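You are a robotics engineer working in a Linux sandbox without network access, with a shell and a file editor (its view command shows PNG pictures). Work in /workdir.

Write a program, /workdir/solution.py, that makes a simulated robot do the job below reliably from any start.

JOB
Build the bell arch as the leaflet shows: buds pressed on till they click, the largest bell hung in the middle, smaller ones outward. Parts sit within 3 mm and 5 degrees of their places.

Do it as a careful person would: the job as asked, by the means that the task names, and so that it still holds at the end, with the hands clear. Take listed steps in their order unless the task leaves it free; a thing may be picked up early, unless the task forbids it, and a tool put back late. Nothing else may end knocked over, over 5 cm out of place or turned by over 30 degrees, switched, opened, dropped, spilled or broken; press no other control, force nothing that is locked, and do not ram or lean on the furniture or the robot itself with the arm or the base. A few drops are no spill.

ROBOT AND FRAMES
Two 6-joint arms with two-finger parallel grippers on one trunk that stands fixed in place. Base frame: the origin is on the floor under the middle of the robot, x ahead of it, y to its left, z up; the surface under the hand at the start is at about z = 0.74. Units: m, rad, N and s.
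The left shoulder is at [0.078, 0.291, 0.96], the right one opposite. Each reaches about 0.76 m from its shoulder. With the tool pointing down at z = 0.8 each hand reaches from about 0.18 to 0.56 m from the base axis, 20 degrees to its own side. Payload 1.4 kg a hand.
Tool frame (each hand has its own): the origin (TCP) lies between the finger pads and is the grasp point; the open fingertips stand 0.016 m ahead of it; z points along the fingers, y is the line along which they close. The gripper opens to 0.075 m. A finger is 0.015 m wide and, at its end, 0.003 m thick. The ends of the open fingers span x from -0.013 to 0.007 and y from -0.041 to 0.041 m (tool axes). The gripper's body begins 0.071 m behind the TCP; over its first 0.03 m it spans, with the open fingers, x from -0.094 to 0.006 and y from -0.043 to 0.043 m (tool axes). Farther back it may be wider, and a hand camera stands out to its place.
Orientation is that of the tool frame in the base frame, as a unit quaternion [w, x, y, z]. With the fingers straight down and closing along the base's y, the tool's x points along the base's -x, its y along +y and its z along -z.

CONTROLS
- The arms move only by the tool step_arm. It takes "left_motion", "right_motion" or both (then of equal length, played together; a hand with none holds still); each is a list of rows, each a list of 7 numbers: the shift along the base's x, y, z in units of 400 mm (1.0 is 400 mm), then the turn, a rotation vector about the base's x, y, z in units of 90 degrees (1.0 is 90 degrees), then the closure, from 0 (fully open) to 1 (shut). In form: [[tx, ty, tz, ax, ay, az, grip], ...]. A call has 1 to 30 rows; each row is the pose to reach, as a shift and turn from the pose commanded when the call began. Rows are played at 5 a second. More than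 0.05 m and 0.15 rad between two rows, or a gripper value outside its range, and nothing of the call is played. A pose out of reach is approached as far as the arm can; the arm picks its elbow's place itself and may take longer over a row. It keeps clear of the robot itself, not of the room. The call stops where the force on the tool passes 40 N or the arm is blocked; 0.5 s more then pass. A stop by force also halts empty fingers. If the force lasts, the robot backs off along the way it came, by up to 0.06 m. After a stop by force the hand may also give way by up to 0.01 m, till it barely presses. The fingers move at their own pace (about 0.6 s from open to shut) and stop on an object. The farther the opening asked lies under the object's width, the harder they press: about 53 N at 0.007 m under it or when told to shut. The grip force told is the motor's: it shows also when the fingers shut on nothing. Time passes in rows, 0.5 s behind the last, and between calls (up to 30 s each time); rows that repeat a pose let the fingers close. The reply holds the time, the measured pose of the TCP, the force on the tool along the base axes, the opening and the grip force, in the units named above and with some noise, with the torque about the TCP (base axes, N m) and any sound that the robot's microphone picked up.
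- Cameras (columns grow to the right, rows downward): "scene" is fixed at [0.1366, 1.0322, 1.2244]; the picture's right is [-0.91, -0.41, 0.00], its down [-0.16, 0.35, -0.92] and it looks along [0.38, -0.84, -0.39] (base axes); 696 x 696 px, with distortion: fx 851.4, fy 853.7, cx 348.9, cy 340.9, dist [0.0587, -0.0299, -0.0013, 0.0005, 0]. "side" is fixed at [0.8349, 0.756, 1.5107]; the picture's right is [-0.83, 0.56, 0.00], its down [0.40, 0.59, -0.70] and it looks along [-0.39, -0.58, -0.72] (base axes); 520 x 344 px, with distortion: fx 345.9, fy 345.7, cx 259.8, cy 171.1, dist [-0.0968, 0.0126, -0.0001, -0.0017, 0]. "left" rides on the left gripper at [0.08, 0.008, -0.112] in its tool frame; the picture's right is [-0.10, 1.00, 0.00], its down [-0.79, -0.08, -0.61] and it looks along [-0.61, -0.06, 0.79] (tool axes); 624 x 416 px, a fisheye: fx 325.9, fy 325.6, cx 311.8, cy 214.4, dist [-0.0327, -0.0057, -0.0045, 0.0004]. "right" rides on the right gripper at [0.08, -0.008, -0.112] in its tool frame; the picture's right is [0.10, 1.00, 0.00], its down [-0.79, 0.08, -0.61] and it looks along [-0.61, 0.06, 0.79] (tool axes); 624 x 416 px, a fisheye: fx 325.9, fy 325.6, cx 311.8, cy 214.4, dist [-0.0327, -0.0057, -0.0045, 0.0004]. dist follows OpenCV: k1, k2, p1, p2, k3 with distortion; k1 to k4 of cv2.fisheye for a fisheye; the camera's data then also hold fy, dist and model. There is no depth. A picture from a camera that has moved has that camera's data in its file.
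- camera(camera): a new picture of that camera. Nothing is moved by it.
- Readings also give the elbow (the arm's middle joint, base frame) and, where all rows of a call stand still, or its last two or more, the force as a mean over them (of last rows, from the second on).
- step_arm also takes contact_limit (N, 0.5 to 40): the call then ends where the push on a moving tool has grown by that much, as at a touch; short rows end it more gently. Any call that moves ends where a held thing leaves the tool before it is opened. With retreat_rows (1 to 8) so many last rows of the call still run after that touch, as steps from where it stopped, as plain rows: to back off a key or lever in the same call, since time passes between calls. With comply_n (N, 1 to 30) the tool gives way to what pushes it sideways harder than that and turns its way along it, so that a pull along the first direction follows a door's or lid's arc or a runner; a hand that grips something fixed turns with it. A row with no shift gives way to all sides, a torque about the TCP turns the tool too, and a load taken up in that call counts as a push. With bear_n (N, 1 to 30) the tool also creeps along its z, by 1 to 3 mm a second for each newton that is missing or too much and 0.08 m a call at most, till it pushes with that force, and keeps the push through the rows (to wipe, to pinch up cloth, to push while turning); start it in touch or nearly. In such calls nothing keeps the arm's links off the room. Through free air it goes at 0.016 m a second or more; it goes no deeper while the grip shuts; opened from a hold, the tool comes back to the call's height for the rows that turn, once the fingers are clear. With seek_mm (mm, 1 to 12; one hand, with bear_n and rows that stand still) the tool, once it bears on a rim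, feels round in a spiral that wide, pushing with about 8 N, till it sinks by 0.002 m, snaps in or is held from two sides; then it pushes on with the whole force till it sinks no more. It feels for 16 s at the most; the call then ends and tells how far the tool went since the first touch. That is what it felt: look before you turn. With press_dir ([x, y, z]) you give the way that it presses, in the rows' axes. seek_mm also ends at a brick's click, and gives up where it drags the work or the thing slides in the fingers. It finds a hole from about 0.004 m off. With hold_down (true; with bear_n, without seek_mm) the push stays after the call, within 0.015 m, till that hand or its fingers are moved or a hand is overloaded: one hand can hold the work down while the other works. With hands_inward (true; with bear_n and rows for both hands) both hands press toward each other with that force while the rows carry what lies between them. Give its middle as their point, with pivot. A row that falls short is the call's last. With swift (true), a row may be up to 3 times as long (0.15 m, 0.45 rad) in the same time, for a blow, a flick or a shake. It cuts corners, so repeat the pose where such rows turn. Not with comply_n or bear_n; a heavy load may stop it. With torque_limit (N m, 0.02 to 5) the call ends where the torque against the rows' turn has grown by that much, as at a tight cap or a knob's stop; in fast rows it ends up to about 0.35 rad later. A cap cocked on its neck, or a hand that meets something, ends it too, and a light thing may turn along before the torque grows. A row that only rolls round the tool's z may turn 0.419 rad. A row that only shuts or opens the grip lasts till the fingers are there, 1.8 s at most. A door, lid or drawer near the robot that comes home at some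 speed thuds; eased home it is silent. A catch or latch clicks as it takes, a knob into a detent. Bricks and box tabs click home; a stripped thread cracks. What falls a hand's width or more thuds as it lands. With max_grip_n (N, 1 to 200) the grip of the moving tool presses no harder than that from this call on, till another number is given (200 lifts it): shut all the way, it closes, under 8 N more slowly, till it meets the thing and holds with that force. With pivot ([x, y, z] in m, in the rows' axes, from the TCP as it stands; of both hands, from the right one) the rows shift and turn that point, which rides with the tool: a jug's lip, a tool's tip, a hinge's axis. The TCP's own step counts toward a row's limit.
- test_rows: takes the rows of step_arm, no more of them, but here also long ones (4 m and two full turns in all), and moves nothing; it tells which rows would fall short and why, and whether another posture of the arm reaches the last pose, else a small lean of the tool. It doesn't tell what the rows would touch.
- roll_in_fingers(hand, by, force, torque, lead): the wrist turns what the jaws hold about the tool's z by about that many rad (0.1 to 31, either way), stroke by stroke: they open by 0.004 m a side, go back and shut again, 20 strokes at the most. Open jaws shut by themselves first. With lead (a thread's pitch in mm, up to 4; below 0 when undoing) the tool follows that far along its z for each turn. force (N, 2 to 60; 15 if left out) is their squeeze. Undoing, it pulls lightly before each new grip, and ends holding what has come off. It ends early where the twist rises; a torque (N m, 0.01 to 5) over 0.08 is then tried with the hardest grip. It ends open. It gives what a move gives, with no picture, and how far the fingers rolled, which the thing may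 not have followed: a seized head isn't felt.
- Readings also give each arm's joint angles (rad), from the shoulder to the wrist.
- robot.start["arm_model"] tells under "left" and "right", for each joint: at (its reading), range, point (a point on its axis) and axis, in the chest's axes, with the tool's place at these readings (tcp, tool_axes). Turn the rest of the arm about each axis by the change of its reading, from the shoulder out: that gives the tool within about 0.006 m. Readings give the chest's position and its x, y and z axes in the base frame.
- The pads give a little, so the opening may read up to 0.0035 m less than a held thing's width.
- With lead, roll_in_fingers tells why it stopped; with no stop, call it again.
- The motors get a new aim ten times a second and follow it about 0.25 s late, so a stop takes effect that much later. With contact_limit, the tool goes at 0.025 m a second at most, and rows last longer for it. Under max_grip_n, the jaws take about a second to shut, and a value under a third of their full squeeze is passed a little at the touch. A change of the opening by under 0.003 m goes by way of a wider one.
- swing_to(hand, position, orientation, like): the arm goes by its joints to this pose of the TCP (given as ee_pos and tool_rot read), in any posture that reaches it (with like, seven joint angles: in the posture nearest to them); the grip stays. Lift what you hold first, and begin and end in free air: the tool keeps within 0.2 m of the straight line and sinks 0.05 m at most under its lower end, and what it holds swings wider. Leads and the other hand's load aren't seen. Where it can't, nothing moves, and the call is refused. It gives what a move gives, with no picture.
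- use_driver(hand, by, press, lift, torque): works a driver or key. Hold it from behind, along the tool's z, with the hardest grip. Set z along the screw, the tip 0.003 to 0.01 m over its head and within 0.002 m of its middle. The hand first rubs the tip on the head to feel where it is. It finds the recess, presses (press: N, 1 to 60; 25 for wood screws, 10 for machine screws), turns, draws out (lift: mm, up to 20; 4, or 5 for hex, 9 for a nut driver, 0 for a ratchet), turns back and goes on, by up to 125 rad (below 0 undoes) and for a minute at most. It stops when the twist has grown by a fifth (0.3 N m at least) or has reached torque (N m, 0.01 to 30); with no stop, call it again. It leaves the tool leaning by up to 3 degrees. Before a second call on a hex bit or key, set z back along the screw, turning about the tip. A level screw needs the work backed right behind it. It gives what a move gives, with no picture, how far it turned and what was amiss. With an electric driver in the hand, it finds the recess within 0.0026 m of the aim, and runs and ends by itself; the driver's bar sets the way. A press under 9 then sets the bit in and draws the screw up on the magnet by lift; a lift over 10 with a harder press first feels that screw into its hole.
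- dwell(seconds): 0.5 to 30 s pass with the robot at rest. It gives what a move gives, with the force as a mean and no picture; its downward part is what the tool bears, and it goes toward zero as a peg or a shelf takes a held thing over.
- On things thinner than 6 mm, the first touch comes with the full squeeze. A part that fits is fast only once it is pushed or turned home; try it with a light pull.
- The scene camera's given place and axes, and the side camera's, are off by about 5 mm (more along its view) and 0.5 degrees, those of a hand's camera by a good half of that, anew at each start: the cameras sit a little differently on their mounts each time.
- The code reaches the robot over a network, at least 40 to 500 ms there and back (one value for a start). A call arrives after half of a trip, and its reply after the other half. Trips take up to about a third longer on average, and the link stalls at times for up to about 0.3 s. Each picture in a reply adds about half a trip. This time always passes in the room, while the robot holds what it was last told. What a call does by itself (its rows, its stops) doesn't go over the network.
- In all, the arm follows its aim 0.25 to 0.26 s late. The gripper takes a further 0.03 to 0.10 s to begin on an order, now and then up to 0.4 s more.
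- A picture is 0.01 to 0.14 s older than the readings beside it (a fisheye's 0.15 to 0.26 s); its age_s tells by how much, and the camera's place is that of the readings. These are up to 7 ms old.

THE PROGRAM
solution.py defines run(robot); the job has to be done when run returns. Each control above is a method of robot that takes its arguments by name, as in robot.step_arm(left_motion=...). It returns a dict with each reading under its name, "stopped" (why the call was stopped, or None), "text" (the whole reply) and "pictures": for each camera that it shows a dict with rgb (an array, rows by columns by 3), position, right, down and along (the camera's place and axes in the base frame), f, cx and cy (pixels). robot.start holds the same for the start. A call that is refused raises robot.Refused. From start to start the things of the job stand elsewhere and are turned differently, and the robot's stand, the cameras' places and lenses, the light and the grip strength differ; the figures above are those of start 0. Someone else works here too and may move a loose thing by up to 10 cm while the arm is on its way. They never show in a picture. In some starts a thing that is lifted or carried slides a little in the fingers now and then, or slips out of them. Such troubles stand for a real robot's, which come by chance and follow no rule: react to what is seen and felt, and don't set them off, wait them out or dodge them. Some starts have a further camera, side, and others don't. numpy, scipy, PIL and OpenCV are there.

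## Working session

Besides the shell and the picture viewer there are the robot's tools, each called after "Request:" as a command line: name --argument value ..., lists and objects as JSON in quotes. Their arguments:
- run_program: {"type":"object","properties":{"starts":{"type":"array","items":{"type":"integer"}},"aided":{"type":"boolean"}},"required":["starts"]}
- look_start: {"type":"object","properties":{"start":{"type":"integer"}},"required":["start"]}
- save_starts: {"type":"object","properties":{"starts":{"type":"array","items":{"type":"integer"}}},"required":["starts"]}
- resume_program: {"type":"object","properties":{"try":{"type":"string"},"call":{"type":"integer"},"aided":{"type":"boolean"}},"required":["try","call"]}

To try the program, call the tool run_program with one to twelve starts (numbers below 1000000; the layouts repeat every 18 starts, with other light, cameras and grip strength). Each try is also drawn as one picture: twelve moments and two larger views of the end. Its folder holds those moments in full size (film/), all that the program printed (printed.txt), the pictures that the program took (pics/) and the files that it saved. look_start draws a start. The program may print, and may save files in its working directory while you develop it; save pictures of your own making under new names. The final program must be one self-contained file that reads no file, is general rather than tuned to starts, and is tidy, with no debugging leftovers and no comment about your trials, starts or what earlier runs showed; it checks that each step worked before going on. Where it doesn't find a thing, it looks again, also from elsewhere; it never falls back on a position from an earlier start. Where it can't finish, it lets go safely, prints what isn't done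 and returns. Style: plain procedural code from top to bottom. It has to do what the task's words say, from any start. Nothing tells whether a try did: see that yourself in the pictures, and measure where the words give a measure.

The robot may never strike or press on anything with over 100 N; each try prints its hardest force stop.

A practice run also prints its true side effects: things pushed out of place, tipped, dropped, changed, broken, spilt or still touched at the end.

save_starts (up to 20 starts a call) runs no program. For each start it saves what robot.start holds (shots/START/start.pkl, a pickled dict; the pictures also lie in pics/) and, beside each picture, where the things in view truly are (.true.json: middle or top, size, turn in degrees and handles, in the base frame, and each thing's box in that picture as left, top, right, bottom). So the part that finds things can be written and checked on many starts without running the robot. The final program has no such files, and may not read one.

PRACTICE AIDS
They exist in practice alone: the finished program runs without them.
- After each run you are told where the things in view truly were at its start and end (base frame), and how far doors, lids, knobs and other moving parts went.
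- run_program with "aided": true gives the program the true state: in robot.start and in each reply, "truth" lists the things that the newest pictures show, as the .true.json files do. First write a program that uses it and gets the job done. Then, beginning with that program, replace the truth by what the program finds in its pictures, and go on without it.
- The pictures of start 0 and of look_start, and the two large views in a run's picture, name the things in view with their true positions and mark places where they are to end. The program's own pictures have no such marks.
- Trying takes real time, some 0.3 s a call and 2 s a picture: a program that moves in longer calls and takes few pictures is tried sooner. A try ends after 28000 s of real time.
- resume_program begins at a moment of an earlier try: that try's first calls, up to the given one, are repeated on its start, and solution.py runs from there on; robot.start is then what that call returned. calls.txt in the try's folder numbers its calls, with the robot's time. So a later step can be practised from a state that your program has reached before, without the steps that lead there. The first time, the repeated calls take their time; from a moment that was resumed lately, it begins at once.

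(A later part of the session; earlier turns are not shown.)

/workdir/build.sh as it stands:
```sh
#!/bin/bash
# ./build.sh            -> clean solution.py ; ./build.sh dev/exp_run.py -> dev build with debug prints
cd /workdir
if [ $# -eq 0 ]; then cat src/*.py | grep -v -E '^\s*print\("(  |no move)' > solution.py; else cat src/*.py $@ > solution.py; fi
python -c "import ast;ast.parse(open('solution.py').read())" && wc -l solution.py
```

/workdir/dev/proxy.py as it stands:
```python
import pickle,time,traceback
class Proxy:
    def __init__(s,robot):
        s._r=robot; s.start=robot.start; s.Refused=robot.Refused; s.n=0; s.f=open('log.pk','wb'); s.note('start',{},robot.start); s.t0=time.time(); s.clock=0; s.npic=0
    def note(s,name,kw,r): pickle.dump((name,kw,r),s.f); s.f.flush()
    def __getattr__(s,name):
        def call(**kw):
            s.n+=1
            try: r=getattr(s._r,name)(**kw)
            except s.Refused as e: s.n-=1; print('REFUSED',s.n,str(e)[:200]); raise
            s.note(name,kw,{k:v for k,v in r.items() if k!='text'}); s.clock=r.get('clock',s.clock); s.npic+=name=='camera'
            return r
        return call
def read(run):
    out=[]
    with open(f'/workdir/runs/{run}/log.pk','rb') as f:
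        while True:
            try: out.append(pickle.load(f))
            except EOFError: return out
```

View /workdir/runs/024_start188/film.png

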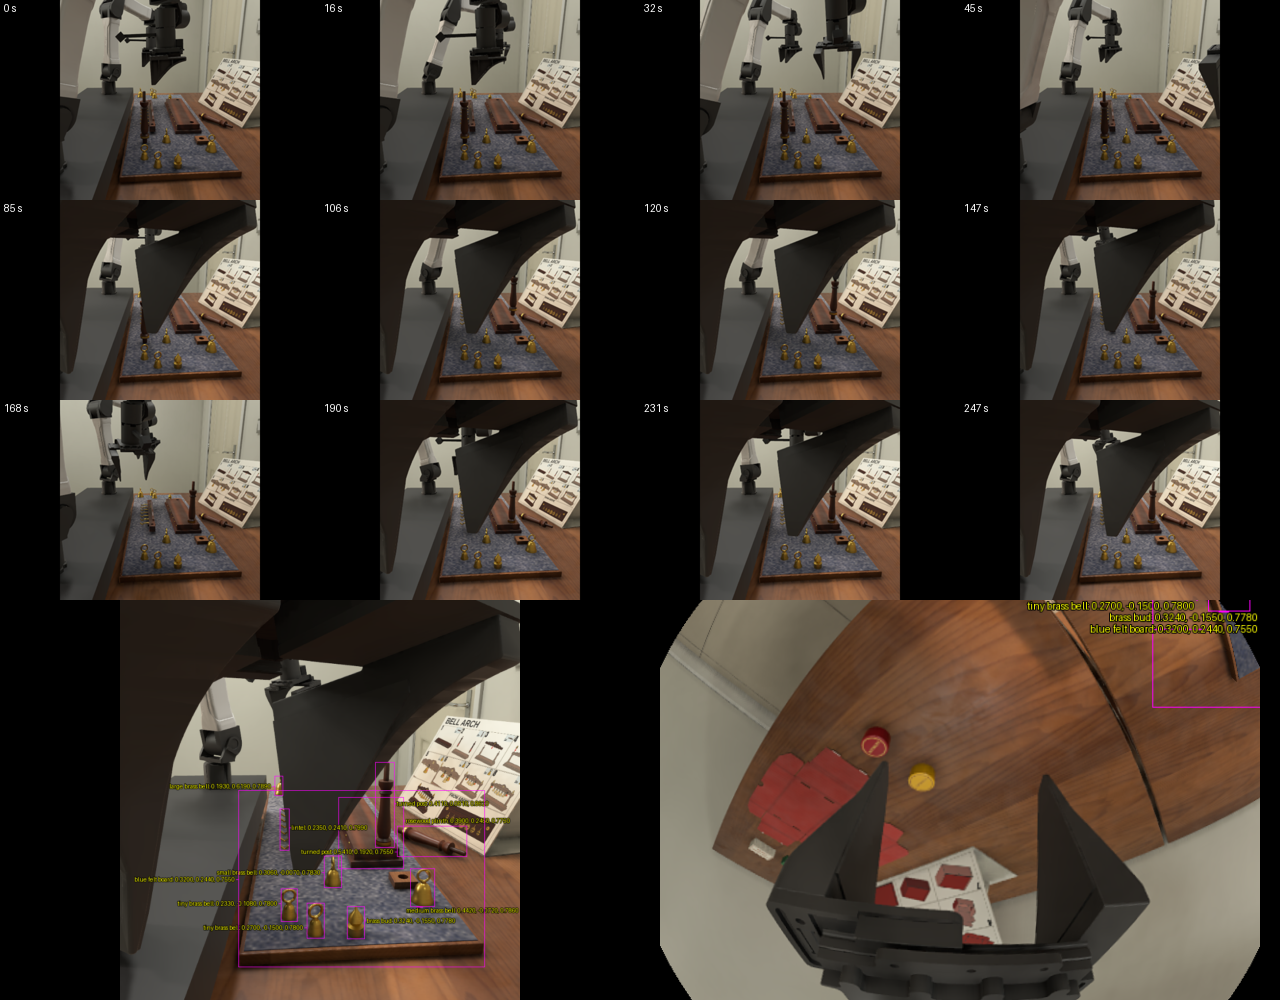

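```bash
cd /workdir && cat src/90_main.py; sed -n 400,520p src/80_skills.py
```

```text
# ---------------------------------------------------------------- the job

STEPS = ("post", "lintel", "bud", "large", "medium", "small", "tiny")


def prepare(robot):
    """Look the table over, find the arms' errors and find the things. Returns all that is known, or None if the board is not found."""
    shapes, arms = make_shapes(), {hand: new_arm(robot.start, hand) for hand in HANDS}
    job = SimpleNamespace(robot=robot, arms=arms, shapes=shapes, grips=usable_grips(shapes), things=[], refused=[], reserved=[],
                          lost=None, early=False, lean=np.inf, tows=0, clicks=0, safe_height=0.86)
    for _ in range(3):
        views = survey(job)
        for arm in job.arms.values():
            calibrate_mount(arm, [view for view in views if view["hand"] == arm.hand])
        if calibrate_arms(job, views):
            find_leaflet(job, views)
            find_things(job, views)
            return job
    return None


def left_to_do(job):
    return [kind for kind in STEPS if len(arch_parts(job, kind)) < KIT[kind]]


def next_move(job, kind):
    for thing in (thing for thing in job.things if thing.kind in STEPS and not thing.placed):
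        depth = depth_in_ground(job, thing.kind, thing.T)
        thing.T = shifted(thing.T, depth * (0 < depth < 0.005) * UP)
        if thing.kind in BELLS and thing.T[2, 2] < 0.9:
            add_rim_grips(job, thing)
    return (kind in STEPS[:2] and plan_fetch(job)) or plan_move(job, kind)


def put_all_in(job, kind):
    """Work at one step of the leaflet for as long as it is the next. False if it cannot be finished."""
    doubts = 0
    for _ in range(30):
        if not arch_parts(job, "post") and not bring_plinth(job):
            break
        loose = [thing for thing in things_of(job, kind) if not thing.placed]
        if left_to_do(job)[:1] != [kind] or doubts > 1 or not (loose or search(job, kind)):
            break
        move = next_move(job, kind)
        if move:
            do_move(job, move)
        elif loose:
            print("no move", kind)
            doubts += 1
            lose(job, loose[0])
    return left_to_do(job)[:1] != [kind]


def build_arch(job):
    """Take the steps in their order, going back to any that has come undone, till a last look finds every bell at its place."""
    if not all(search(job, kind) for kind in ("plinth", "post") if kind in missing(job)):
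        return
    for _ in range(2 * len(STEPS)):
        if left_to_do(job) and not put_all_in(job, left_to_do(job)[0]):
            return
        press_buds(job)
        if not left_to_do(job):
            views = set_upright(job)
            for thing in arch_parts(job, *BELLS):
                check_placed(job, thing, views)
            if not left_to_do(job) and not loose_buds(job):
                return


def run(robot):
    job = prepare(robot)
    if job is None:
        print("Not done: the board was not found, so nothing was built")
        return
    build_arch(job)
    for arm in job.arms.values():
        park(job, arm)
    for kind in left_to_do(job):
        print("Not done:", KIT[kind] - len(arch_parts(job, kind)), "of", KIT[kind], kind)
    for thing in arch_parts(job, *STEPS):
        if not thing.seen:
            print("Not done: a", thing.kind, "was not seen at its place")
    if loose_buds(job):
        print("Not done: a bud came loose and did not click again")
    if job.lean > 0.003:
        print("Not done: the arch was not seen to stand upright")
    thing, start = move.thing, move.spot.approach[-1]
    if not (travel(job, arm, shifted(aim_for(job, arm, move), start)) and (hang if thing.kind in BELLS else lower_onto)(job, arm, move)):
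        return False
    let_go(job, arm, 0.012)
    check_goal(job, arm, move)
    return True


def loose_buds(job):
    """How many of the buds on the arch were heard to pop and have not clicked again."""
    return max(len(arch_parts(job, "bud")) - job.clicks, 0)


def press_buds(job):
    """While a bud is loose, grip each in turn and press it."""
    for bud in arch_parts(job, "bud") * 2:
        if loose_buds(job) and any(bud is thing for thing in job.things):
            options, clicks = choices(job, bud, places_of(job, "bud")[bud.slot]), job.clicks
            move = safest_move(job, bud, options, [options], [])
            if move.risk < 100 and take(job, move):
                if job.clicks <= clicks:
                    press_on(job, job.arms[move.hand])
                print("  pressed", job.clicks)
                let_go(job, job.arms[move.hand], 0.012)


def find_arch(job):
    """Look at the plinth anew. If it has been moved, search for it and take the parts on it along."""
    plinth = things_of(job, "plinth")[0]
    view = look_at(job, middle_of(plinth), [])
    if view is None or fit_support(job, view, "post", middle_of(plinth)):
        return
    if not lose(job, plinth):
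        job.things.append(plinth)
    for thing in arch_parts(job, *STEPS):
        thing.T = things_of(job, "plinth")[0].T @ inverse(plinth.T) @ thing.T


def do_move(job, move):
    """One pick and place. A thing that cannot be left as planned goes back to where it lay."""
    arm, thing = job.arms[move.hand], move.thing
    if not take(job, move):
        return
    glide(job, arm, shifted(pose(arm), lying_at(thing.T).approach[0]))
    if fit_held(job, arm, take_view(job, arm)) and (put_in if move.spot.goal else set_down)(job, arm, move):
        return
    set_fingers(job, arm, 0.0)
    print("  failed", arm.opening, arm.heard.split())
    back = SimpleNamespace(**dict(vars(move), spot=new_spot(move.origin, []), leave=move.take, pitch=0))
    if holds(arm):
        job.refused.append((move.hand, move.leave))
    if not any(holds(arm) and set_down(job, arm, back) for _ in range(2)):
        let_go(job, arm, 0.03)
        if move.spot.goal and np.linalg.norm((thing.T - spot_now(job, move).T)[:3, 3]) < 0.045 and "thud" not in arm.heard:
            check_goal(job, arm, move)
        else:
            lose(job, thing)
    if move.spot.goal:
        find_arch(job)
    for post in arch_parts(job, "post") * (not arch_parts(job, "lintel")):
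        check_placed(job, post, [])


# ---------------------------------------------------------------- setting the arch upright

TIPPED, BEFORE_CREST, OVER_CREST = np.array([(13, 0, 0), (-24, 0, 0), (-24, 0, 30)]) * MM


def upright_lintel(plinth, x=(0.0, 0.0, 0.0)):
    """The lintel's pose over the plinth when the arch leans, twists and sways by so much."""
    return (plinth @ frame(turn(1, x[0]) @ turn(2, x[1]), np.array([SOCKET_X, 0, 35]) * MM)
            @ frame(p=(0, x[2], (SHOULDER - ENTRY["post"]) * MM)))


def fit_lean(job, view):
    """Update the plinth and what stands on it. Returns how far the lintel lies off its place."""
    plinth, lintel, back = things_of(job, "plinth")[0], things_of(job, "lintel")[0], inverse(view["T"])

    def place(x):
        return np.array([nudged(plinth.T, x), upright_lintel(nudged(plinth.T, x), x[6:])])

    found = fit([(view, job.shapes[thing.kind], screens(job, view, thing)) for thing in (plinth, lintel)], lambda x: back @ place(x),
                [0.003, 0.003, 0.002, 0.005, 0.005, 0.008, 0.03, 0.01, 0.001], reaches=(20, 10, 5, 3, 2), guesses=400)
    if found["match"] > 0.33:
        change = place(found["x"])[1] @ inverse(lintel.T)
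        for thing in arch_parts(job, "lintel", "bud", *BELLS):
            thing.T = change @ thing.T
        plinth.T = place(found["x"])[0]
    print("  lean", round(found["match"], 2), found["x"][6:] * [1 / DEG, 1 / DEG, 1000])
    return (lintel.T - upright_lintel(plinth.T))[:3, 3]


def crest_push(job):
    """The mark, arm and tool pose (in the plinth's frame) that are best for touching the upright crest with the shut fingertips."""
    plinth = things_of(job, "plinth")[0]
    R = plinth.T[:3, :3].T @ np.array([tool_axes(yaw * DEG, tilt * DEG) for yaw in range(-60, 61, 10) for tilt in range(0, 46, 5)])
    tips = np.vstack([job.shapes[finger]["spots"] for finger in ("finger_a", "finger_b")]) @ R.transpose(0, 2, 1)
    lowest = tips[..., 2].min(1)
    foremost = np.where(tips[..., 2] < lowest[:, None] + 0.018, tips[..., 0], -1).max(1)
    local = upright_lintel(frame()) @ frame(R, np.array([CREST_X[0], 18, 37]) * MM - np.c_[foremost, 0.016 * R[:, 1, 2], lowest])
    ways = np.stack([plinth.T @ shifted(local, by) for by in (TIPPED, BEFORE_CREST, OVER_CREST)], 1)
    solids = obstacles(job, job.arms["left"], *things_of(job, "lintel"))
    return best_of(job, lambda arm: rate(job, arm, ways, np.zeros(len(R)), solids) - np.abs(R[:, 0, 1]) + 0.5 * R[:, 0, 2], local)


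def straighten(job):
    """Tip the arch back as far as its play allows and ease it forward again: so its pegs come to bear on the backs of their holes."""
    plinth, (mark, arm, local) = things_of(job, "plinth")[0], crest_push(job)
    arm.asked = 0.0
    print("  crest", mark, arm.hand, local[:3, 2])
    if np.isinf(mark) or not (park(job, other_arm(job, arm)) and travel(job, arm, plinth.T @ shifted(local, OVER_CREST))):
        return
    fit_lean(job, take_view(job, arm))
    clear, back = plinth.T @ shifted(local, BEFORE_CREST), plinth.T @ shifted(local, TIPPED)
    glide(job, arm, clear)
    settle(job, arm, clear, 0.002)
    for step in (0.002, 0.002, 0.001):
        glide(job, arm, back, step, touching=True)
    print("  pushed", misfit(pose(arm), back)[:3] * 1000, arm.force)
    fit_lean(job, take_view(job, arm))
    glide(job, arm, clear, 0.0008)
```

```bash
cd /workdir && cat src/65_find.py src/75_search.py
```

```text
# ---------------------------------------------------------------- finding the things

KIT = {"plinth": 1, "lintel": 1, "post": 2, "bud": 2, "large": 1, "medium": 2, "small": 2, "tiny": 2}
MIDDLE = {"plinth": 20, "lintel": 15, "post": 80, "bud": 15, "large": 18, "medium": 15, "small": 13, "tiny": 11, "leaflet": 0}


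def new_thing(kind, T):
    return SimpleNamespace(kind=kind, T=T, placed=False, moves=0)


def things_of(job, kind):
    return [thing for thing in job.things if thing.kind == kind]


def others(job, *some):
    return [thing for thing in job.things if not any(thing is one for one in some)]


def middle_of(thing):
    return apply(thing.T, MIDDLE[thing.kind] * MM * UP)


def on_board(job, points, margin=0.0):
    return np.all(np.abs(apply(inverse(job.board), points)[..., :2]) < np.array(FELT_HALF) * MM + 0.005 + margin, -1)


def ground_height(job, points):
    height = np.where(on_board(job, points), FELT_TOP, TABLE_TOP)
    for plinth in things_of(job, "plinth"):
        over = np.all(np.abs(apply(inverse(plinth.T), points)[..., :2]) < np.array(PLINTH_TOP) * MM / 2, -1)
        height = np.where(over, plinth.T[2, 3] + 0.035, height)
    return height


def depth_in_ground(job, kind, T):
    """How far a thing would have to rise to rest on what lies under it."""
    points = apply(T, job.shapes[kind]["skin"])
    return (ground_height(job, points) - points[:, 2]).max()


def screens(job, view, thing):
    """The fingers, the robot's stand and the other things, in the camera's frame."""
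    back = inverse(view["T"])
    return view["fingers"] + [(job.shapes["stand"], back)] + [(job.shapes[other.kind], back @ other.T) for other in others(job, thing)]


def best_views(views, point, count):
    """Near views from differing directions that have this point in their clear part."""
    showing, chosen = [view for view in views if pick(view["clear"], pixels_of(view, point))], []

    def cost(view):
        ray = view["T"][:3, 3] - point
        likeness = max([unit(ray) @ unit(other["T"][:3, 3] - point) for other in chosen] + [0.8])
        return np.linalg.norm(ray) + likeness

    while showing and len(chosen) < count:
        chosen.append(showing.pop(int(np.argmin([cost(view) for view in showing]))))
    return chosen


def match_shape(job, thing, T, views, spread, reaches=(8, 4, 2), guesses=0, spacing=3.0, pivot=None):
    """Fit a thing's pose to some views, starting from T and turning about pivot or its middle. Each view's aim may be a little off."""
    pivot = MIDDLE[thing.kind] * MM * UP if pivot is None else pivot
    backs = [inverse(view["T"]) for view in views]
    wobble = [0.003] * 2 * len(views) if len(views) > 1 else []

    def place(x):
        moved, aims = nudged(T, x, pivot), np.r_[x[6:], 0, 0].reshape(-1, 2)
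        return [frame(turn(0, a) @ turn(1, b)) @ back @ moved for back, (a, b) in zip(backs, aims)]

    targets = [(view, job.shapes[thing.kind], screens(job, view, thing)) for view in views]
    found = fit(targets, place, np.r_[spread, wobble], reaches=reaches, guesses=guesses, spacing=spacing)
    return dict(found, T=nudged(T, found["x"], pivot), kind=thing.kind)


def best_match(tries):
    return max(tries, key=lambda found: found["match"], default=None)


def find_leaflet(job, views):
    """The card that stands behind the board, which the hands have to keep clear of."""
    def whiteness(view):
        blue = view["rgb"][..., 2]
        return (1 - view["stuff"][..., WOOD]) * (blue > 0.6 * np.percentile(blue, 97))

    points = ground_points(TABLE_TOP + 0.01)
    paper, _ = votes(views, points, whiteness)
    paper *= ~on_board(job, points, 0.01) & (points[..., 0] > job.board[0, 3]) & on_board(job, points, 0.25)
    front = (paper > 0.3) * (np.cumsum(paper > 0.3, 0) * GROUND_CELL < 0.05)
    leaflet, tries = new_thing("leaflet", None), []
    for _, x, y, yaw in best_rectangles(front, np.array([0.025, LEAFLET[0] * MM / 2]), np.arange(-30, 31, 5) * DEG, 0.05)[:4]:
        T = flat_frame(x, y, TABLE_TOP, yaw) @ frame(p=(-0.025, 0, 0))
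        facing = [view for view in views if view["T"][0, 3] < T[0, 3]]
        tries.append(match_shape(job, leaflet, T, facing, [0.03, 0.04, 1e-4, 1e-4, 1e-4, 0.1], (40, 20, 8, 4), 300, 8.0))
    leaflet.T = max(tries, key=lambda found: found["match"] * found["count"])["T"]
    job.things.append(leaflet)


def landings(job, thing, views, stances):
    """The likeliest poses in which a long thing may have come down near where it was last."""
    last = flat_frame(*thing.T[:2, 3], 0, np.arctan2(-thing.T[0, 1], thing.T[1, 1]))
    poses = [last @ flat_frame(x, 0, 0, yaw * DEG) @ stance
             for x in np.arange(-0.06, 0.07, 0.015) for yaw in (-8, 0, 8) for stance in stances]
    near, spread = best_views(views, np.r_[last[:2, 3], FELT_TOP + 0.03], 2), [0.008, 0.012, 0.004, 0.05, 0.05, 0.05]
    tries = [match_shape(job, thing, shifted(T, depth_in_ground(job, thing.kind, T) * UP), near, spread, (14, 7, 3), 200, 6.0)
             for T in poses if near]
    return [found["T"] for found in sorted(tries, key=lambda found: -found["match"] * (found["count"] > 100))[:3]]


def find_long_thing(job, views, kind):
    """The plinth or the lintel, from a bar of rosewood in the ground map or from where it was lost."""
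    half, stances = {"plinth": ((0.056, 0.2), [frame()]),
                     "lintel": ((0.016, 0.19), [frame(p=(0, 0, 0.006)), frame(turn(1, np.pi / 2), (-0.011, 0, 0.011))])}[kind]
    points = ground_points(FELT_TOP + 0.02)
    wood, _ = votes(views, points, lambda view: view["rosewood"])
    for other in job.things:
        if other.kind in ("plinth", "leaflet"):
            local, shape = apply(inverse(other.T), points)[..., :2], job.shapes[other.kind]
            wood[np.all((local > shape["low"][:2]) & (local < shape["high"][:2]), -1)] = 0
    bars = best_rectangles(wood * (points[..., 0] > 0.19), np.array(half), np.arange(0, 180, 3) * DEG, 0.015)[:2]
    poses = [flat_frame(x, y, FELT_TOP, yaw + flip) @ stance for _, x, y, yaw in bars for flip in (0, np.pi) for stance in stances]
    if job.lost and job.lost.kind == kind:
        poses += landings(job, job.lost, views, stances)
    thing, tries = new_thing(kind, None), []

    def match(T, *search):
        near = sorted(views, key=lambda view: np.linalg.norm(view["T"][:2, 3] - T[:2, 3] + (0.1, 0)))[:7]
        found = match_shape(job, thing, T, near, *search, 5.0)
        tries.append(dict(found, match=found["match"] * min(found["count"] / 250, 1)))

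    for T in poses:
        match(T, [0.008, 0.01, 0.004, 0.04, 0.04, 0.035], (14, 8, 4, 2), 200)
    for shift in 0.007 * circle(1, 4)[0]:
        match(best_match(tries)["T"] @ frame(p=shift), [0.003] * 3 + [0.01] * 3, (4, 3, 2), 0)
    if best_match(tries)["match"] > 0.4:
        add_thing(job, best_match(tries))


def without_known_wood(job, view):
    """The view with the wooden things that are known already taken out of its clear part."""
    wood = np.zeros(view["clear"].shape, np.uint8)
    for thing in things_of(job, "plinth") + things_of(job, "lintel") + things_of(job, "post"):
        skin = job.shapes[thing.kind]["skin"]
        for piece in (skin[np.abs(skin[:, 1] - y) < 0.06] for y in np.unique(np.round(skin[:, 1], 1))):
            cv2.fillConvexPoly(wood, cv2.convexHull(pixels_of(view, apply(thing.T, piece)).astype(np.int32)), 1)
    return dict(view, clear=view["clear"] & ((wood == 0) | (view["stuff"][..., BRASS] > 0.5)))


def find_standing_posts(job, views):
    """Posts on their pegs, from slim columns of rosewood."""
    points = np.array([ground_points(height) for height in (0.795, 0.82, 0.845)])
    wood = votes([without_known_wood(job, view) for view in views], points, lambda view: view["rosewood"])[0]
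    column = np.sort([cv2.GaussianBlur(layer, (0, 0), 1.5) - 0.8 * cv2.blur(layer, (15, 15)) for layer in wood], 0)[:2].mean(0)
    column *= on_board(job, points[0], 0.3)
    for _ in range(8):
        spot = points[0][np.unravel_index(np.argmax(column), column.shape)]
        column[np.linalg.norm(points[0] - spot, axis=-1) < 0.025] = 0
        T = flat_frame(*spot[:2], ground_height(job, spot), 0.0)
        near = best_views(views, apply(T, 0.08 * UP), 4)
        if near and "post" in missing(job):
            found = match_shape(job, new_thing("post", None), T, near, resting_spread(T, 0.008), (12, 6, 3, 2), 100)
            if found["match"] > 0.45 and found["count"] > 60:
                add_thing(job, found)


def stances_of(kind):
    """Ways in which a small thing may stand, lie or lean, with a cost for the rarer ones."""
    lying = 105 if kind in BELLS else 90
    step = 5 if kind == "post" else 15
    tilts = [(0, 0.0)] + [(tilt, 0.25) for tilt in (35, 50, 65, 78, 130)] + [(lying, 0.0)]
    turns = [(turn(2, yaw) @ turn(1, tilt * DEG), cost) for tilt, cost in tilts for yaw in np.arange(0, 360 if tilt else 1, step) * DEG]
    return np.array([R for R, _ in turns]), np.array([cost for _, cost in turns])


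def rough_poses(job, views, kind, eye, ray):
    """The poses with their brass on this ray whose volume the views fill best with the right colour."""
    shape, (R, cost) = job.shapes[kind], stances_of(kind)
    brass = (np.mean(POST_BAND) if kind == "post" else MIDDLE[kind] + 2) * MM * UP
    above = ((brass - shape["skin"]) @ R[:, 2].T).max(0)
    poses, costs = [], []
    for ground in (TABLE_TOP, FELT_TOP, FELT_TOP + 0.035):
        spot = eye + ray * ((ground + above - eye[2]) / ray[2])[:, None]
        spot += (0.011 if kind == "post" else 0.0) * unit(ray * [1, 1, 0]) * np.abs(R[:, 2, 2:])
        beside = spot[:, None] + 0.012 * circle(1, 4)[0]
        keep = np.any(np.abs(ground_height(job, beside) - ground) < 0.01, 1)
        poses.append(frame(R, spot - R @ brass)[keep])
        costs.append(cost[keep])
    poses, costs = np.concatenate(poses), np.concatenate(costs)
    if not len(poses):
        return []
    points = shape["core"] @ poses[:, :3, :3].transpose(0, 2, 1) + poses[:, None, :3, 3]
    if kind == "post":
        flanks = points + 0.022 * unit(np.cross(poses[:, None, :3, 2], ray)) * np.sign(shape["core"][:, :1])
        score = (votes(views, points, lambda view: view["rosewood"])[0] - votes(views, flanks, lambda view: view["rosewood"])[0]).mean(1)
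    else:
        filled, weight = votes(views, points, lambda view: view["stuff"][..., BRASS])
        score = ((2 * filled - 1) * np.minimum(weight / 0.2, 1)).mean(1)
    score, standing = score - 0.3 * costs, poses[:, 2, 2] > 0.99
    best = [np.flatnonzero(group)[np.argmax(score[group])] for group in (standing, ~standing & (costs == 0), costs > 0) if group.any()]
    return [(score[k] * shape["area"], kind, poses[k]) for k in best if score[k] > 0.05]


def resting_spread(T, shift, yaw=0.2):
    """How far a resting thing's pose may be off: one that stands can hardly tilt."""
    tilt = 0.008 if T[2, 2] > 0.99 else 0.12
    return [shift, shift, 0.002, tilt, tilt, yaw]


def settled_match(job, thing, T, views, shift, reaches, guesses):
    """Fit a thing that rests on something. Poses in which it could not rest by itself count for less."""
    found = match_shape(job, thing, T, views, resting_spread(T, shift), reaches, guesses)
    T = found["T"]
    if 0.95 < T[2, 2] < 0.995:
        upright = nudged(T, np.r_[0, 0, 0, np.cross(T[:3, 2], UP)], MIDDLE[thing.kind] * MM * UP)
        standing = match_shape(job, thing, upright, views, resting_spread(upright, shift), reaches)
        return best_match([dict(found, match=found["match"] - 0.05), standing])
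    return dict(found, match=found["match"] - 0.04 * (not (T[2, 2] > 0.99 or -0.35 < T[2, 2] < 0.1)))


def polish(job, thing, found, views):
    """Try a bell's ring in all directions, or a post slid along itself, and keep the best."""
    if thing.kind in BELLS:
        turned = found["T"] @ frame(turn(2, np.arange(0, 180, 30) * DEG))
        return best_match([settled_match(job, thing, T, views, 0.002, (4, 2, 2), 0) for T in turned])
    slid = [found["T"] @ frame(p=by * UP) for by in (-0.006, 0, 0.006) if thing.kind == "post" and found["T"][2, 2] < 0.95]
    return best_match([found] + [settled_match(job, thing, T, views, 0.005, (16, 8, 4, 2), 200) for T in slid])


def identify(job, views, view, pixel, kinds):
    """The small thing that best explains a patch of brass at this pixel, or None."""
    eye, ray = view["T"][:3, 3], view["T"][:3, :3] @ pixel_ray(view["lens"], pixel)
    spot = eye + ray * (FELT_TOP + 0.01 - eye[2]) / ray[2]
    near = [view] + [other for other in best_views(views, spot, 4) if other is not view][:3]
    rough = sorted((guess for kind in kinds for guess in rough_poses(job, near, kind, eye, ray)), key=lambda guess: -guess[0])
    rough = [guess for guess in rough if guess[1] != "post"][:7] + [guess for guess in rough if guess[1] == "post"]
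    tries = [settled_match(job, new_thing(kind, None), T, near, 0.005, (10, 5, 3, 2), 100) for _, kind, T in rough]
    tries = [found for found in tries if found["count"] > (80 if found["kind"] == "post" else 25)]
    tries.sort(key=lambda found: -found["match"])
    return best_match([polish(job, new_thing(found["kind"], None), found, near) if found["match"] > 0.25 else found for found in tries[:2]])


def brass_patches(job, view):
    """Middles and sizes (square mm) of the patches of brass that may lie on the table."""
    _, _, stats, middles = cv2.connectedComponentsWithStats(((view["stuff"][..., BRASS] > 0.5) & view["clear"]).astype(np.uint8))
    for pixel, area in zip(middles[1:], stats[1:, cv2.CC_STAT_AREA]):
        ray = view["T"][:3, :3] @ pixel_ray(view["lens"], pixel)
        distance = (FELT_TOP + 0.01 - view["T"][2, 3]) / min(ray[2], -1e-3)
        size = area * (distance / view["lens"]["f"] / MM) ** 2
        spot = view["T"][:3, 3] + distance * ray
        if area > 12 and 50 < size < 4000 and distance < 0.75 and on_board(job, spot, 0.3):
            yield distance, pixel, spot


def explained(job, view, spot):
    """Whether a known thing lies on the way from the camera to this spot."""
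    point = apply(inverse(view["T"]), spot)[None]
    return any(hidden(point * (1.0 if thing.kind == "leaflet" else 1.12), job.shapes[thing.kind], inverse(view["T"]) @ thing.T, 1)[0]
               for thing in job.things if thing.kind != "plinth")


def missing(job):
    return [kind for kind, count in KIT.items() if len(things_of(job, kind)) < count]


def add_thing(job, found):
    """Take a fit for a thing, unless it lies where another is, in the plinth or in the print of the leaflet."""
    thing = new_thing(found["kind"], found["T"])
    apart = all(np.linalg.norm(middle_of(other) - middle_of(thing)) > 0.02 for other in job.things)
    core = apply(thing.T, job.shapes[thing.kind]["core"])
    buried = any(gaps(core[None], 0.0, solids_of(plinth))[0] < -0.007 for plinth in things_of(job, "plinth"))
    x, y, z = apply(inverse(things_of(job, "leaflet")[0].T), middle_of(thing)) / MM
    printed = abs(y) < LEAFLET[0] / 2 and x > z * LEAFLET[1] / LEAFLET[2] - 6
    if apart and not buried and not printed and thing.kind in missing(job):
        job.things.append(thing)


def find_things(job, views):
    """Add to the known things those of the missing ones that these views show."""
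    for kind in ("plinth", "lintel"):
        if kind in missing(job):
            find_long_thing(job, views, kind)
    if "post" in missing(job):
        find_standing_posts(job, views)
    views = [without_known_wood(job, view) for view in views]
    patches = sorted(((*patch, view) for view in views for patch in brass_patches(job, view)), key=lambda patch: patch[0])
    doubtful = []
    for _, pixel, spot, view in patches:
        if set(missing(job)) - {"plinth", "lintel"} and not explained(job, view, spot):
            found = identify(job, views, view, pixel, list(KIT)[2:])
            if found and found["match"] > 0.5:
                add_thing(job, found)
            elif found and found["match"] > (0.3 if found["kind"] == "post" else 0.38):
                doubtful.append(found)
    for found in sorted(doubtful, key=lambda found: -found["match"]):
        add_thing(job, found)


# ---------------------------------------------------------------- getting about, and searching

SURVEY = {"left": [(0.27, 0.20, 1.0, -15, 0), (0.45, 0.27, 0.99, -65, 8), (0.42, 0.36, 0.99, 0, 32), (0.40, 0.45, 0.99, 75, 10),
                   (0.36, 0.54, 0.99, -30, 10), (0.27, 0.44, 1.0, 10, 0), (0.22, 0.57, 0.99, 25, 0)],
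          "right": [(0.27, -0.07, 0.99, 15, 0), (0.39, -0.08, 0.99, 75, 12), (0.42, -0.16, 0.99, 10, 30), (0.44, -0.22, 0.99, -60, 12),
                    (0.43, -0.40, 0.99, 55, 8), (0.28, -0.24, 1.0, -10, 0), (0.26, -0.4, 1.0, -5, 0)]}


def load_of(job, arm):
    if arm.held is None:
        return None
    skin = apply(arm.grasp, job.shapes[arm.held.kind]["skin"])
    return np.c_[skin, np.full(len(skin), 0.002)]


def travel(job, arm, T):
    """Take the tool to T on a clear way."""
    goal = solve_joints(arm.base, T)
    if joint_room(arm, goal) < 0:
        return False
    other = other_arm(job, arm)
    centres, radii = arm_balls(other, posture(other)[None], other.opening)
    solids = (obstacles(job, arm, arm.held) + ground_solids(job)
              + [solid(frame(), centre, (0, 0), radius + 0.015) for centre, radius in zip(centres[0], radii) if radius > 0.011])
    for _ in range(2):
        ways = (plan_path(arm, posture(arm), goal, solids, max(arm.opening, arm.asked), load_of(job, arm), margin)
                for margin in (0.03, 0.018, 0.008))
        corners = next(filter(None, ways), None)
        if corners is None or play(job, arm, timed(arm, corners, 1.0 if arm.held is None else 0.6) + [goal]):
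            return corners is not None
        if arm.held is not None:
            set_fingers(job, arm, 0.0)
            if not holds(arm):
                break
    return False


def park(job, arm):
    T = frame(tool_axes(SIDE[arm.hand] * 45 * DEG, 15 * DEG), (0.22, SIDE[arm.hand] * 0.49, 1.02))
    return np.linalg.norm((pose(arm) - T)[:3, 3]) < 0.03 or travel(job, arm, T)


def survey(job):
    """Pictures of the whole table from high enough to pass over everything."""
    views = []
    for hand in HANDS:
        arm = job.arms[hand]
        for x, y, z, yaw, tilt in SURVEY[hand]:
            q = solve_joints(arm_base(hand), frame(tool_axes(yaw * DEG, tilt * DEG), (x, y, z)))
            play(job, arm, timed(arm, [posture(arm), q]) + [q])
            views.append(take_view(job, arm))
    return views


def look_at(job, point, earlier, distance=0.27, thing=None):
    """A new picture of a point or a thing there, from where nothing hides it and unlike the earlier ones; or None."""
    R = np.array([tool_axes(yaw * DEG, tilt * DEG) for yaw in range(-105, 106, 15) for tilt in (-15, 0, 15, 30, 45)])
    rays, options = [unit(view["T"][:3, 3] - point) for view in earlier], []
    for arm in job.arms.values():
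        tools = np.concatenate([frame(R, point - R @ (arm.mount[:3, 3] + far * unit((-forward, 0, 1))))
                                for far in (distance, 1.25 * distance, 1.6 * distance) for forward in (0.3, 0.55)])
        eyes = (tools @ arm.mount)[:, :3, 3]
        solids = obstacles(job, arm)
        marks = rate(job, arm, np.stack([tools, shifted(tools, -0.03 * UP)], 1), np.full(len(tools), FULL_OPENING), solids)
        sight = point + unit(eyes - point)[:, None] * np.arange(0.02 if thing else 0.05, distance, 0.008)[:, None]
        marks -= (gaps(sight, 0.0, obstacles(job, arm, thing)) < 0.008) + 3 * np.linalg.norm(eyes - point, axis=1)
        marks -= 0.3 * np.linalg.norm(tools[:, :3, 3] - pose(arm)[:3, 3], axis=1)
        marks -= 3 * np.max([np.maximum(unit(eyes - point) @ ray, 0.7) for ray in rays] + [np.full(len(eyes), 0.7)], 0)
        marks[tools[:, 2, 3] < job.safe_height] = -np.inf
        options += [(marks[k], arm, tools[k]) for k in np.argsort(-marks)[:3] if np.isfinite(marks[k])]
    for _, arm, T in sorted(options, key=lambda option: -option[0]):
        arm.asked = FULL_OPENING
        if park(job, other_arm(job, arm)) and travel(job, arm, T):
            return take_view(job, arm)
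    return None


def search(job, kind, near=None):
    """Look for a missing thing of this kind: round the place where it was last, then all over the table."""
    job.safe_height = 1.0 if "plinth" in missing(job) else 0.975 if "post" in missing(job) else 0.9 if "lintel" in missing(job) else 0.86
    rounds = [] if near is None else [[near] * 2, [near + 0.09 * way for way in circle(1, 4)[0]]]
    rounds += [[apply(job.board, (x, y, 0)) for x in (-0.1, 0.2)] for y in (0, 0.2, -0.2, 0.4, -0.4, 0.55, -0.55)] * 2
    views, count = [], len(things_of(job, kind))
    for points in rounds:
        for point in points:
            view = look_at(job, np.r_[point[:2], FELT_TOP + 0.01], views[-4:])
            views += [view] if view else []
        find_things(job, views[-6:])
        if len(things_of(job, kind)) > count:
            break
    job.safe_height = 0.86
    return len(things_of(job, kind)) > count


def lose(job, thing):
    """Forget where a thing is, and search for it."""
    job.things, job.lost = others(job, thing), thing
    return search(job, thing.kind, middle_of(thing))
```

```bash
cd /workdir && cat dev/pics.py dev/exp_run.py; ls runs/024_start188/pics | head -8; ls runs/024_start188
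```

```text
# pics.py RUN a b [cols] : sheet of the program's pictures with numbers a..b
import sys,glob,os,cv2,numpy as np
from PIL import Image
run,a,b=sys.argv[1],int(sys.argv[2]),int(sys.argv[3]); cols=int(sys.argv[4]) if len(sys.argv)>4 else 3
fs=[f for f in sorted(glob.glob(f'../runs/{run}/pics/*.png')) if a<=int(os.path.basename(f).split('_')[0])<=b]
ims=[]
for f in fs:
    im=np.array(Image.open(f).convert('RGB'))[::-1,::-1].copy(); im=(255*(im/255.)**0.8).astype(np.uint8)
    cv2.putText(im,os.path.basename(f)[:-4],(5,20),0,0.7,(255,255,0),2); ims.append(im)
ims+=[np.zeros_like(ims[0])]*(-len(ims)%cols)
Image.fromarray(np.vstack([np.hstack(ims[i:i+cols]) for i in range(0,len(ims),cols)])).save('../tmp/a.png'); print(len(fs))


# dev harness: logs, state dumps, resume
import sys,copy,pickle,os,time,traceback; sys.path.insert(0,'/workdir/dev')
from proxy import Proxy
import builtins; _dbg=open('dbg.txt','w')
def print(*a,**k):
    builtins.print(*a,**dict(k,file=_dbg,flush=True))
    if a and str(a[0]).startswith(('end','Traceback','EXC')): builtins.print(*a)
np.set_printoptions(precision=1,suppress=True,linewidth=200)
CFG=dict(resume=None,stop=None); exec(open('/workdir/dev/cfg.py').read(),CFG)
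_do_move,_prepare,_take_view,_run=do_move,prepare,take_view,run
def _state(job): return copy.deepcopy({k:v for k,v in vars(job).items() if k not in('robot','shapes','grips')})
def do_move(job,move):
    pickle.dump(_state(job),open(f'state{job.robot.n}.pkl','wb')); g=move.grip
    print(f"#{job.robot.n} t{job.robot.clock:.0f} r{time.time()-job.robot.t0:.0f} {move.thing.kind} {'goal %d'%move.spot.slot if move.spot.goal else 'rest'} {move.hand} {g.name} {g.tilt} p{move.pitch} m{move.risk:.1f} from",(middle_of(move.thing)*1000).round(),flush=True)
    if CFG['stop']==move.thing.kind or job.robot.n>1150: raise RuntimeError('stop')
    return _do_move(job,move)
_M={}; _add,_readings=add_thing,take_readings
def add_thing(job,found):
    k=len(job.things); _add(job,found)
    if len(job.things)>k: _M[id(job.things[-1])]=found['match']
def take_readings(arm,reply,*a):
    _readings(arm,reply,*a); arm.force=np.array(reply[arm.hand+'_ft_force'])
_tow,_lose,_set_upright=tow,lose,set_upright
def tow(job,slot,by):
    pickle.dump(_state(job),open(f'state{job.robot.n}.pkl','wb')); P=things_of(job,'plinth')[0].T
    print(f"#{job.robot.n} t{job.robot.clock:.0f} tow",slot,by*1000,'from',(P[:3,3]*1000).round(),round(yaw_of(P)/DEG),round(np.arccos(P[2,2])/DEG,1)); return _tow(job,slot,by)
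def lose(job,thing):
    n=job.robot.n; r=_lose(job,thing); print(f'  LOSE #{n}-{job.robot.n}',thing.kind,(middle_of(thing)*1000).round(),r and (middle_of(things_of(job,thing.kind)[-1])*1000).round()); return r
def set_upright(job):
    pickle.dump(_state(job),open(f'state{job.robot.n}.pkl','wb')); print(f'#{job.robot.n} upright'); return _set_upright(job)
def take_view(job,arm):
    job.robot.note('view',{'hand':arm.hand,'by':[f.name for f in traceback.extract_stack()[-4:-1]],'n':job.robot.n+1},_state(job))
    return _take_view(job,arm)
def prepare(robot):
    if not CFG['resume']:
        job=_prepare(robot); print('found',[(t.kind[:3],round(_M.get(id(t),0)*100)) for t in job.things],'missing',missing(job)); return job
    run_,n=CFG['resume']; robot.n=n
    return SimpleNamespace(robot=robot,shapes=make_shapes(),grips=usable_grips(make_shapes()),**pickle.load(open(f'/workdir/runs/{run_}/state{n}.pkl','rb')))
_left_to_do=left_to_do; _LEFT=[None]
def left_to_do(job):
    _LEFT[0]=_left_to_do(job); return _LEFT[0]
def run(robot):
    robot=Proxy(robot)
    try: _run(robot)
    except Exception as e: print('EXC','stop' if str(e)=='stop' else traceback.format_exc()[-600:])
    print('end',robot.n,robot.clock,round(time.time()-robot.t0),'left',_LEFT[0])
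000_left.json
000_left.png
000_right.json
000_right.png
000_scene.json
000_scene.png
000_side.json
000_side.png
calls.txt
film
film.png
pics
printed.txt
solution.py
```

```bash
cd /workdir/dev && python pics.py 024_start188 58 75 3; cat cfg.py; cd .. && ./build.sh dev/exp_run.py
```

```text
2
resume=None
2548 solution.py
```

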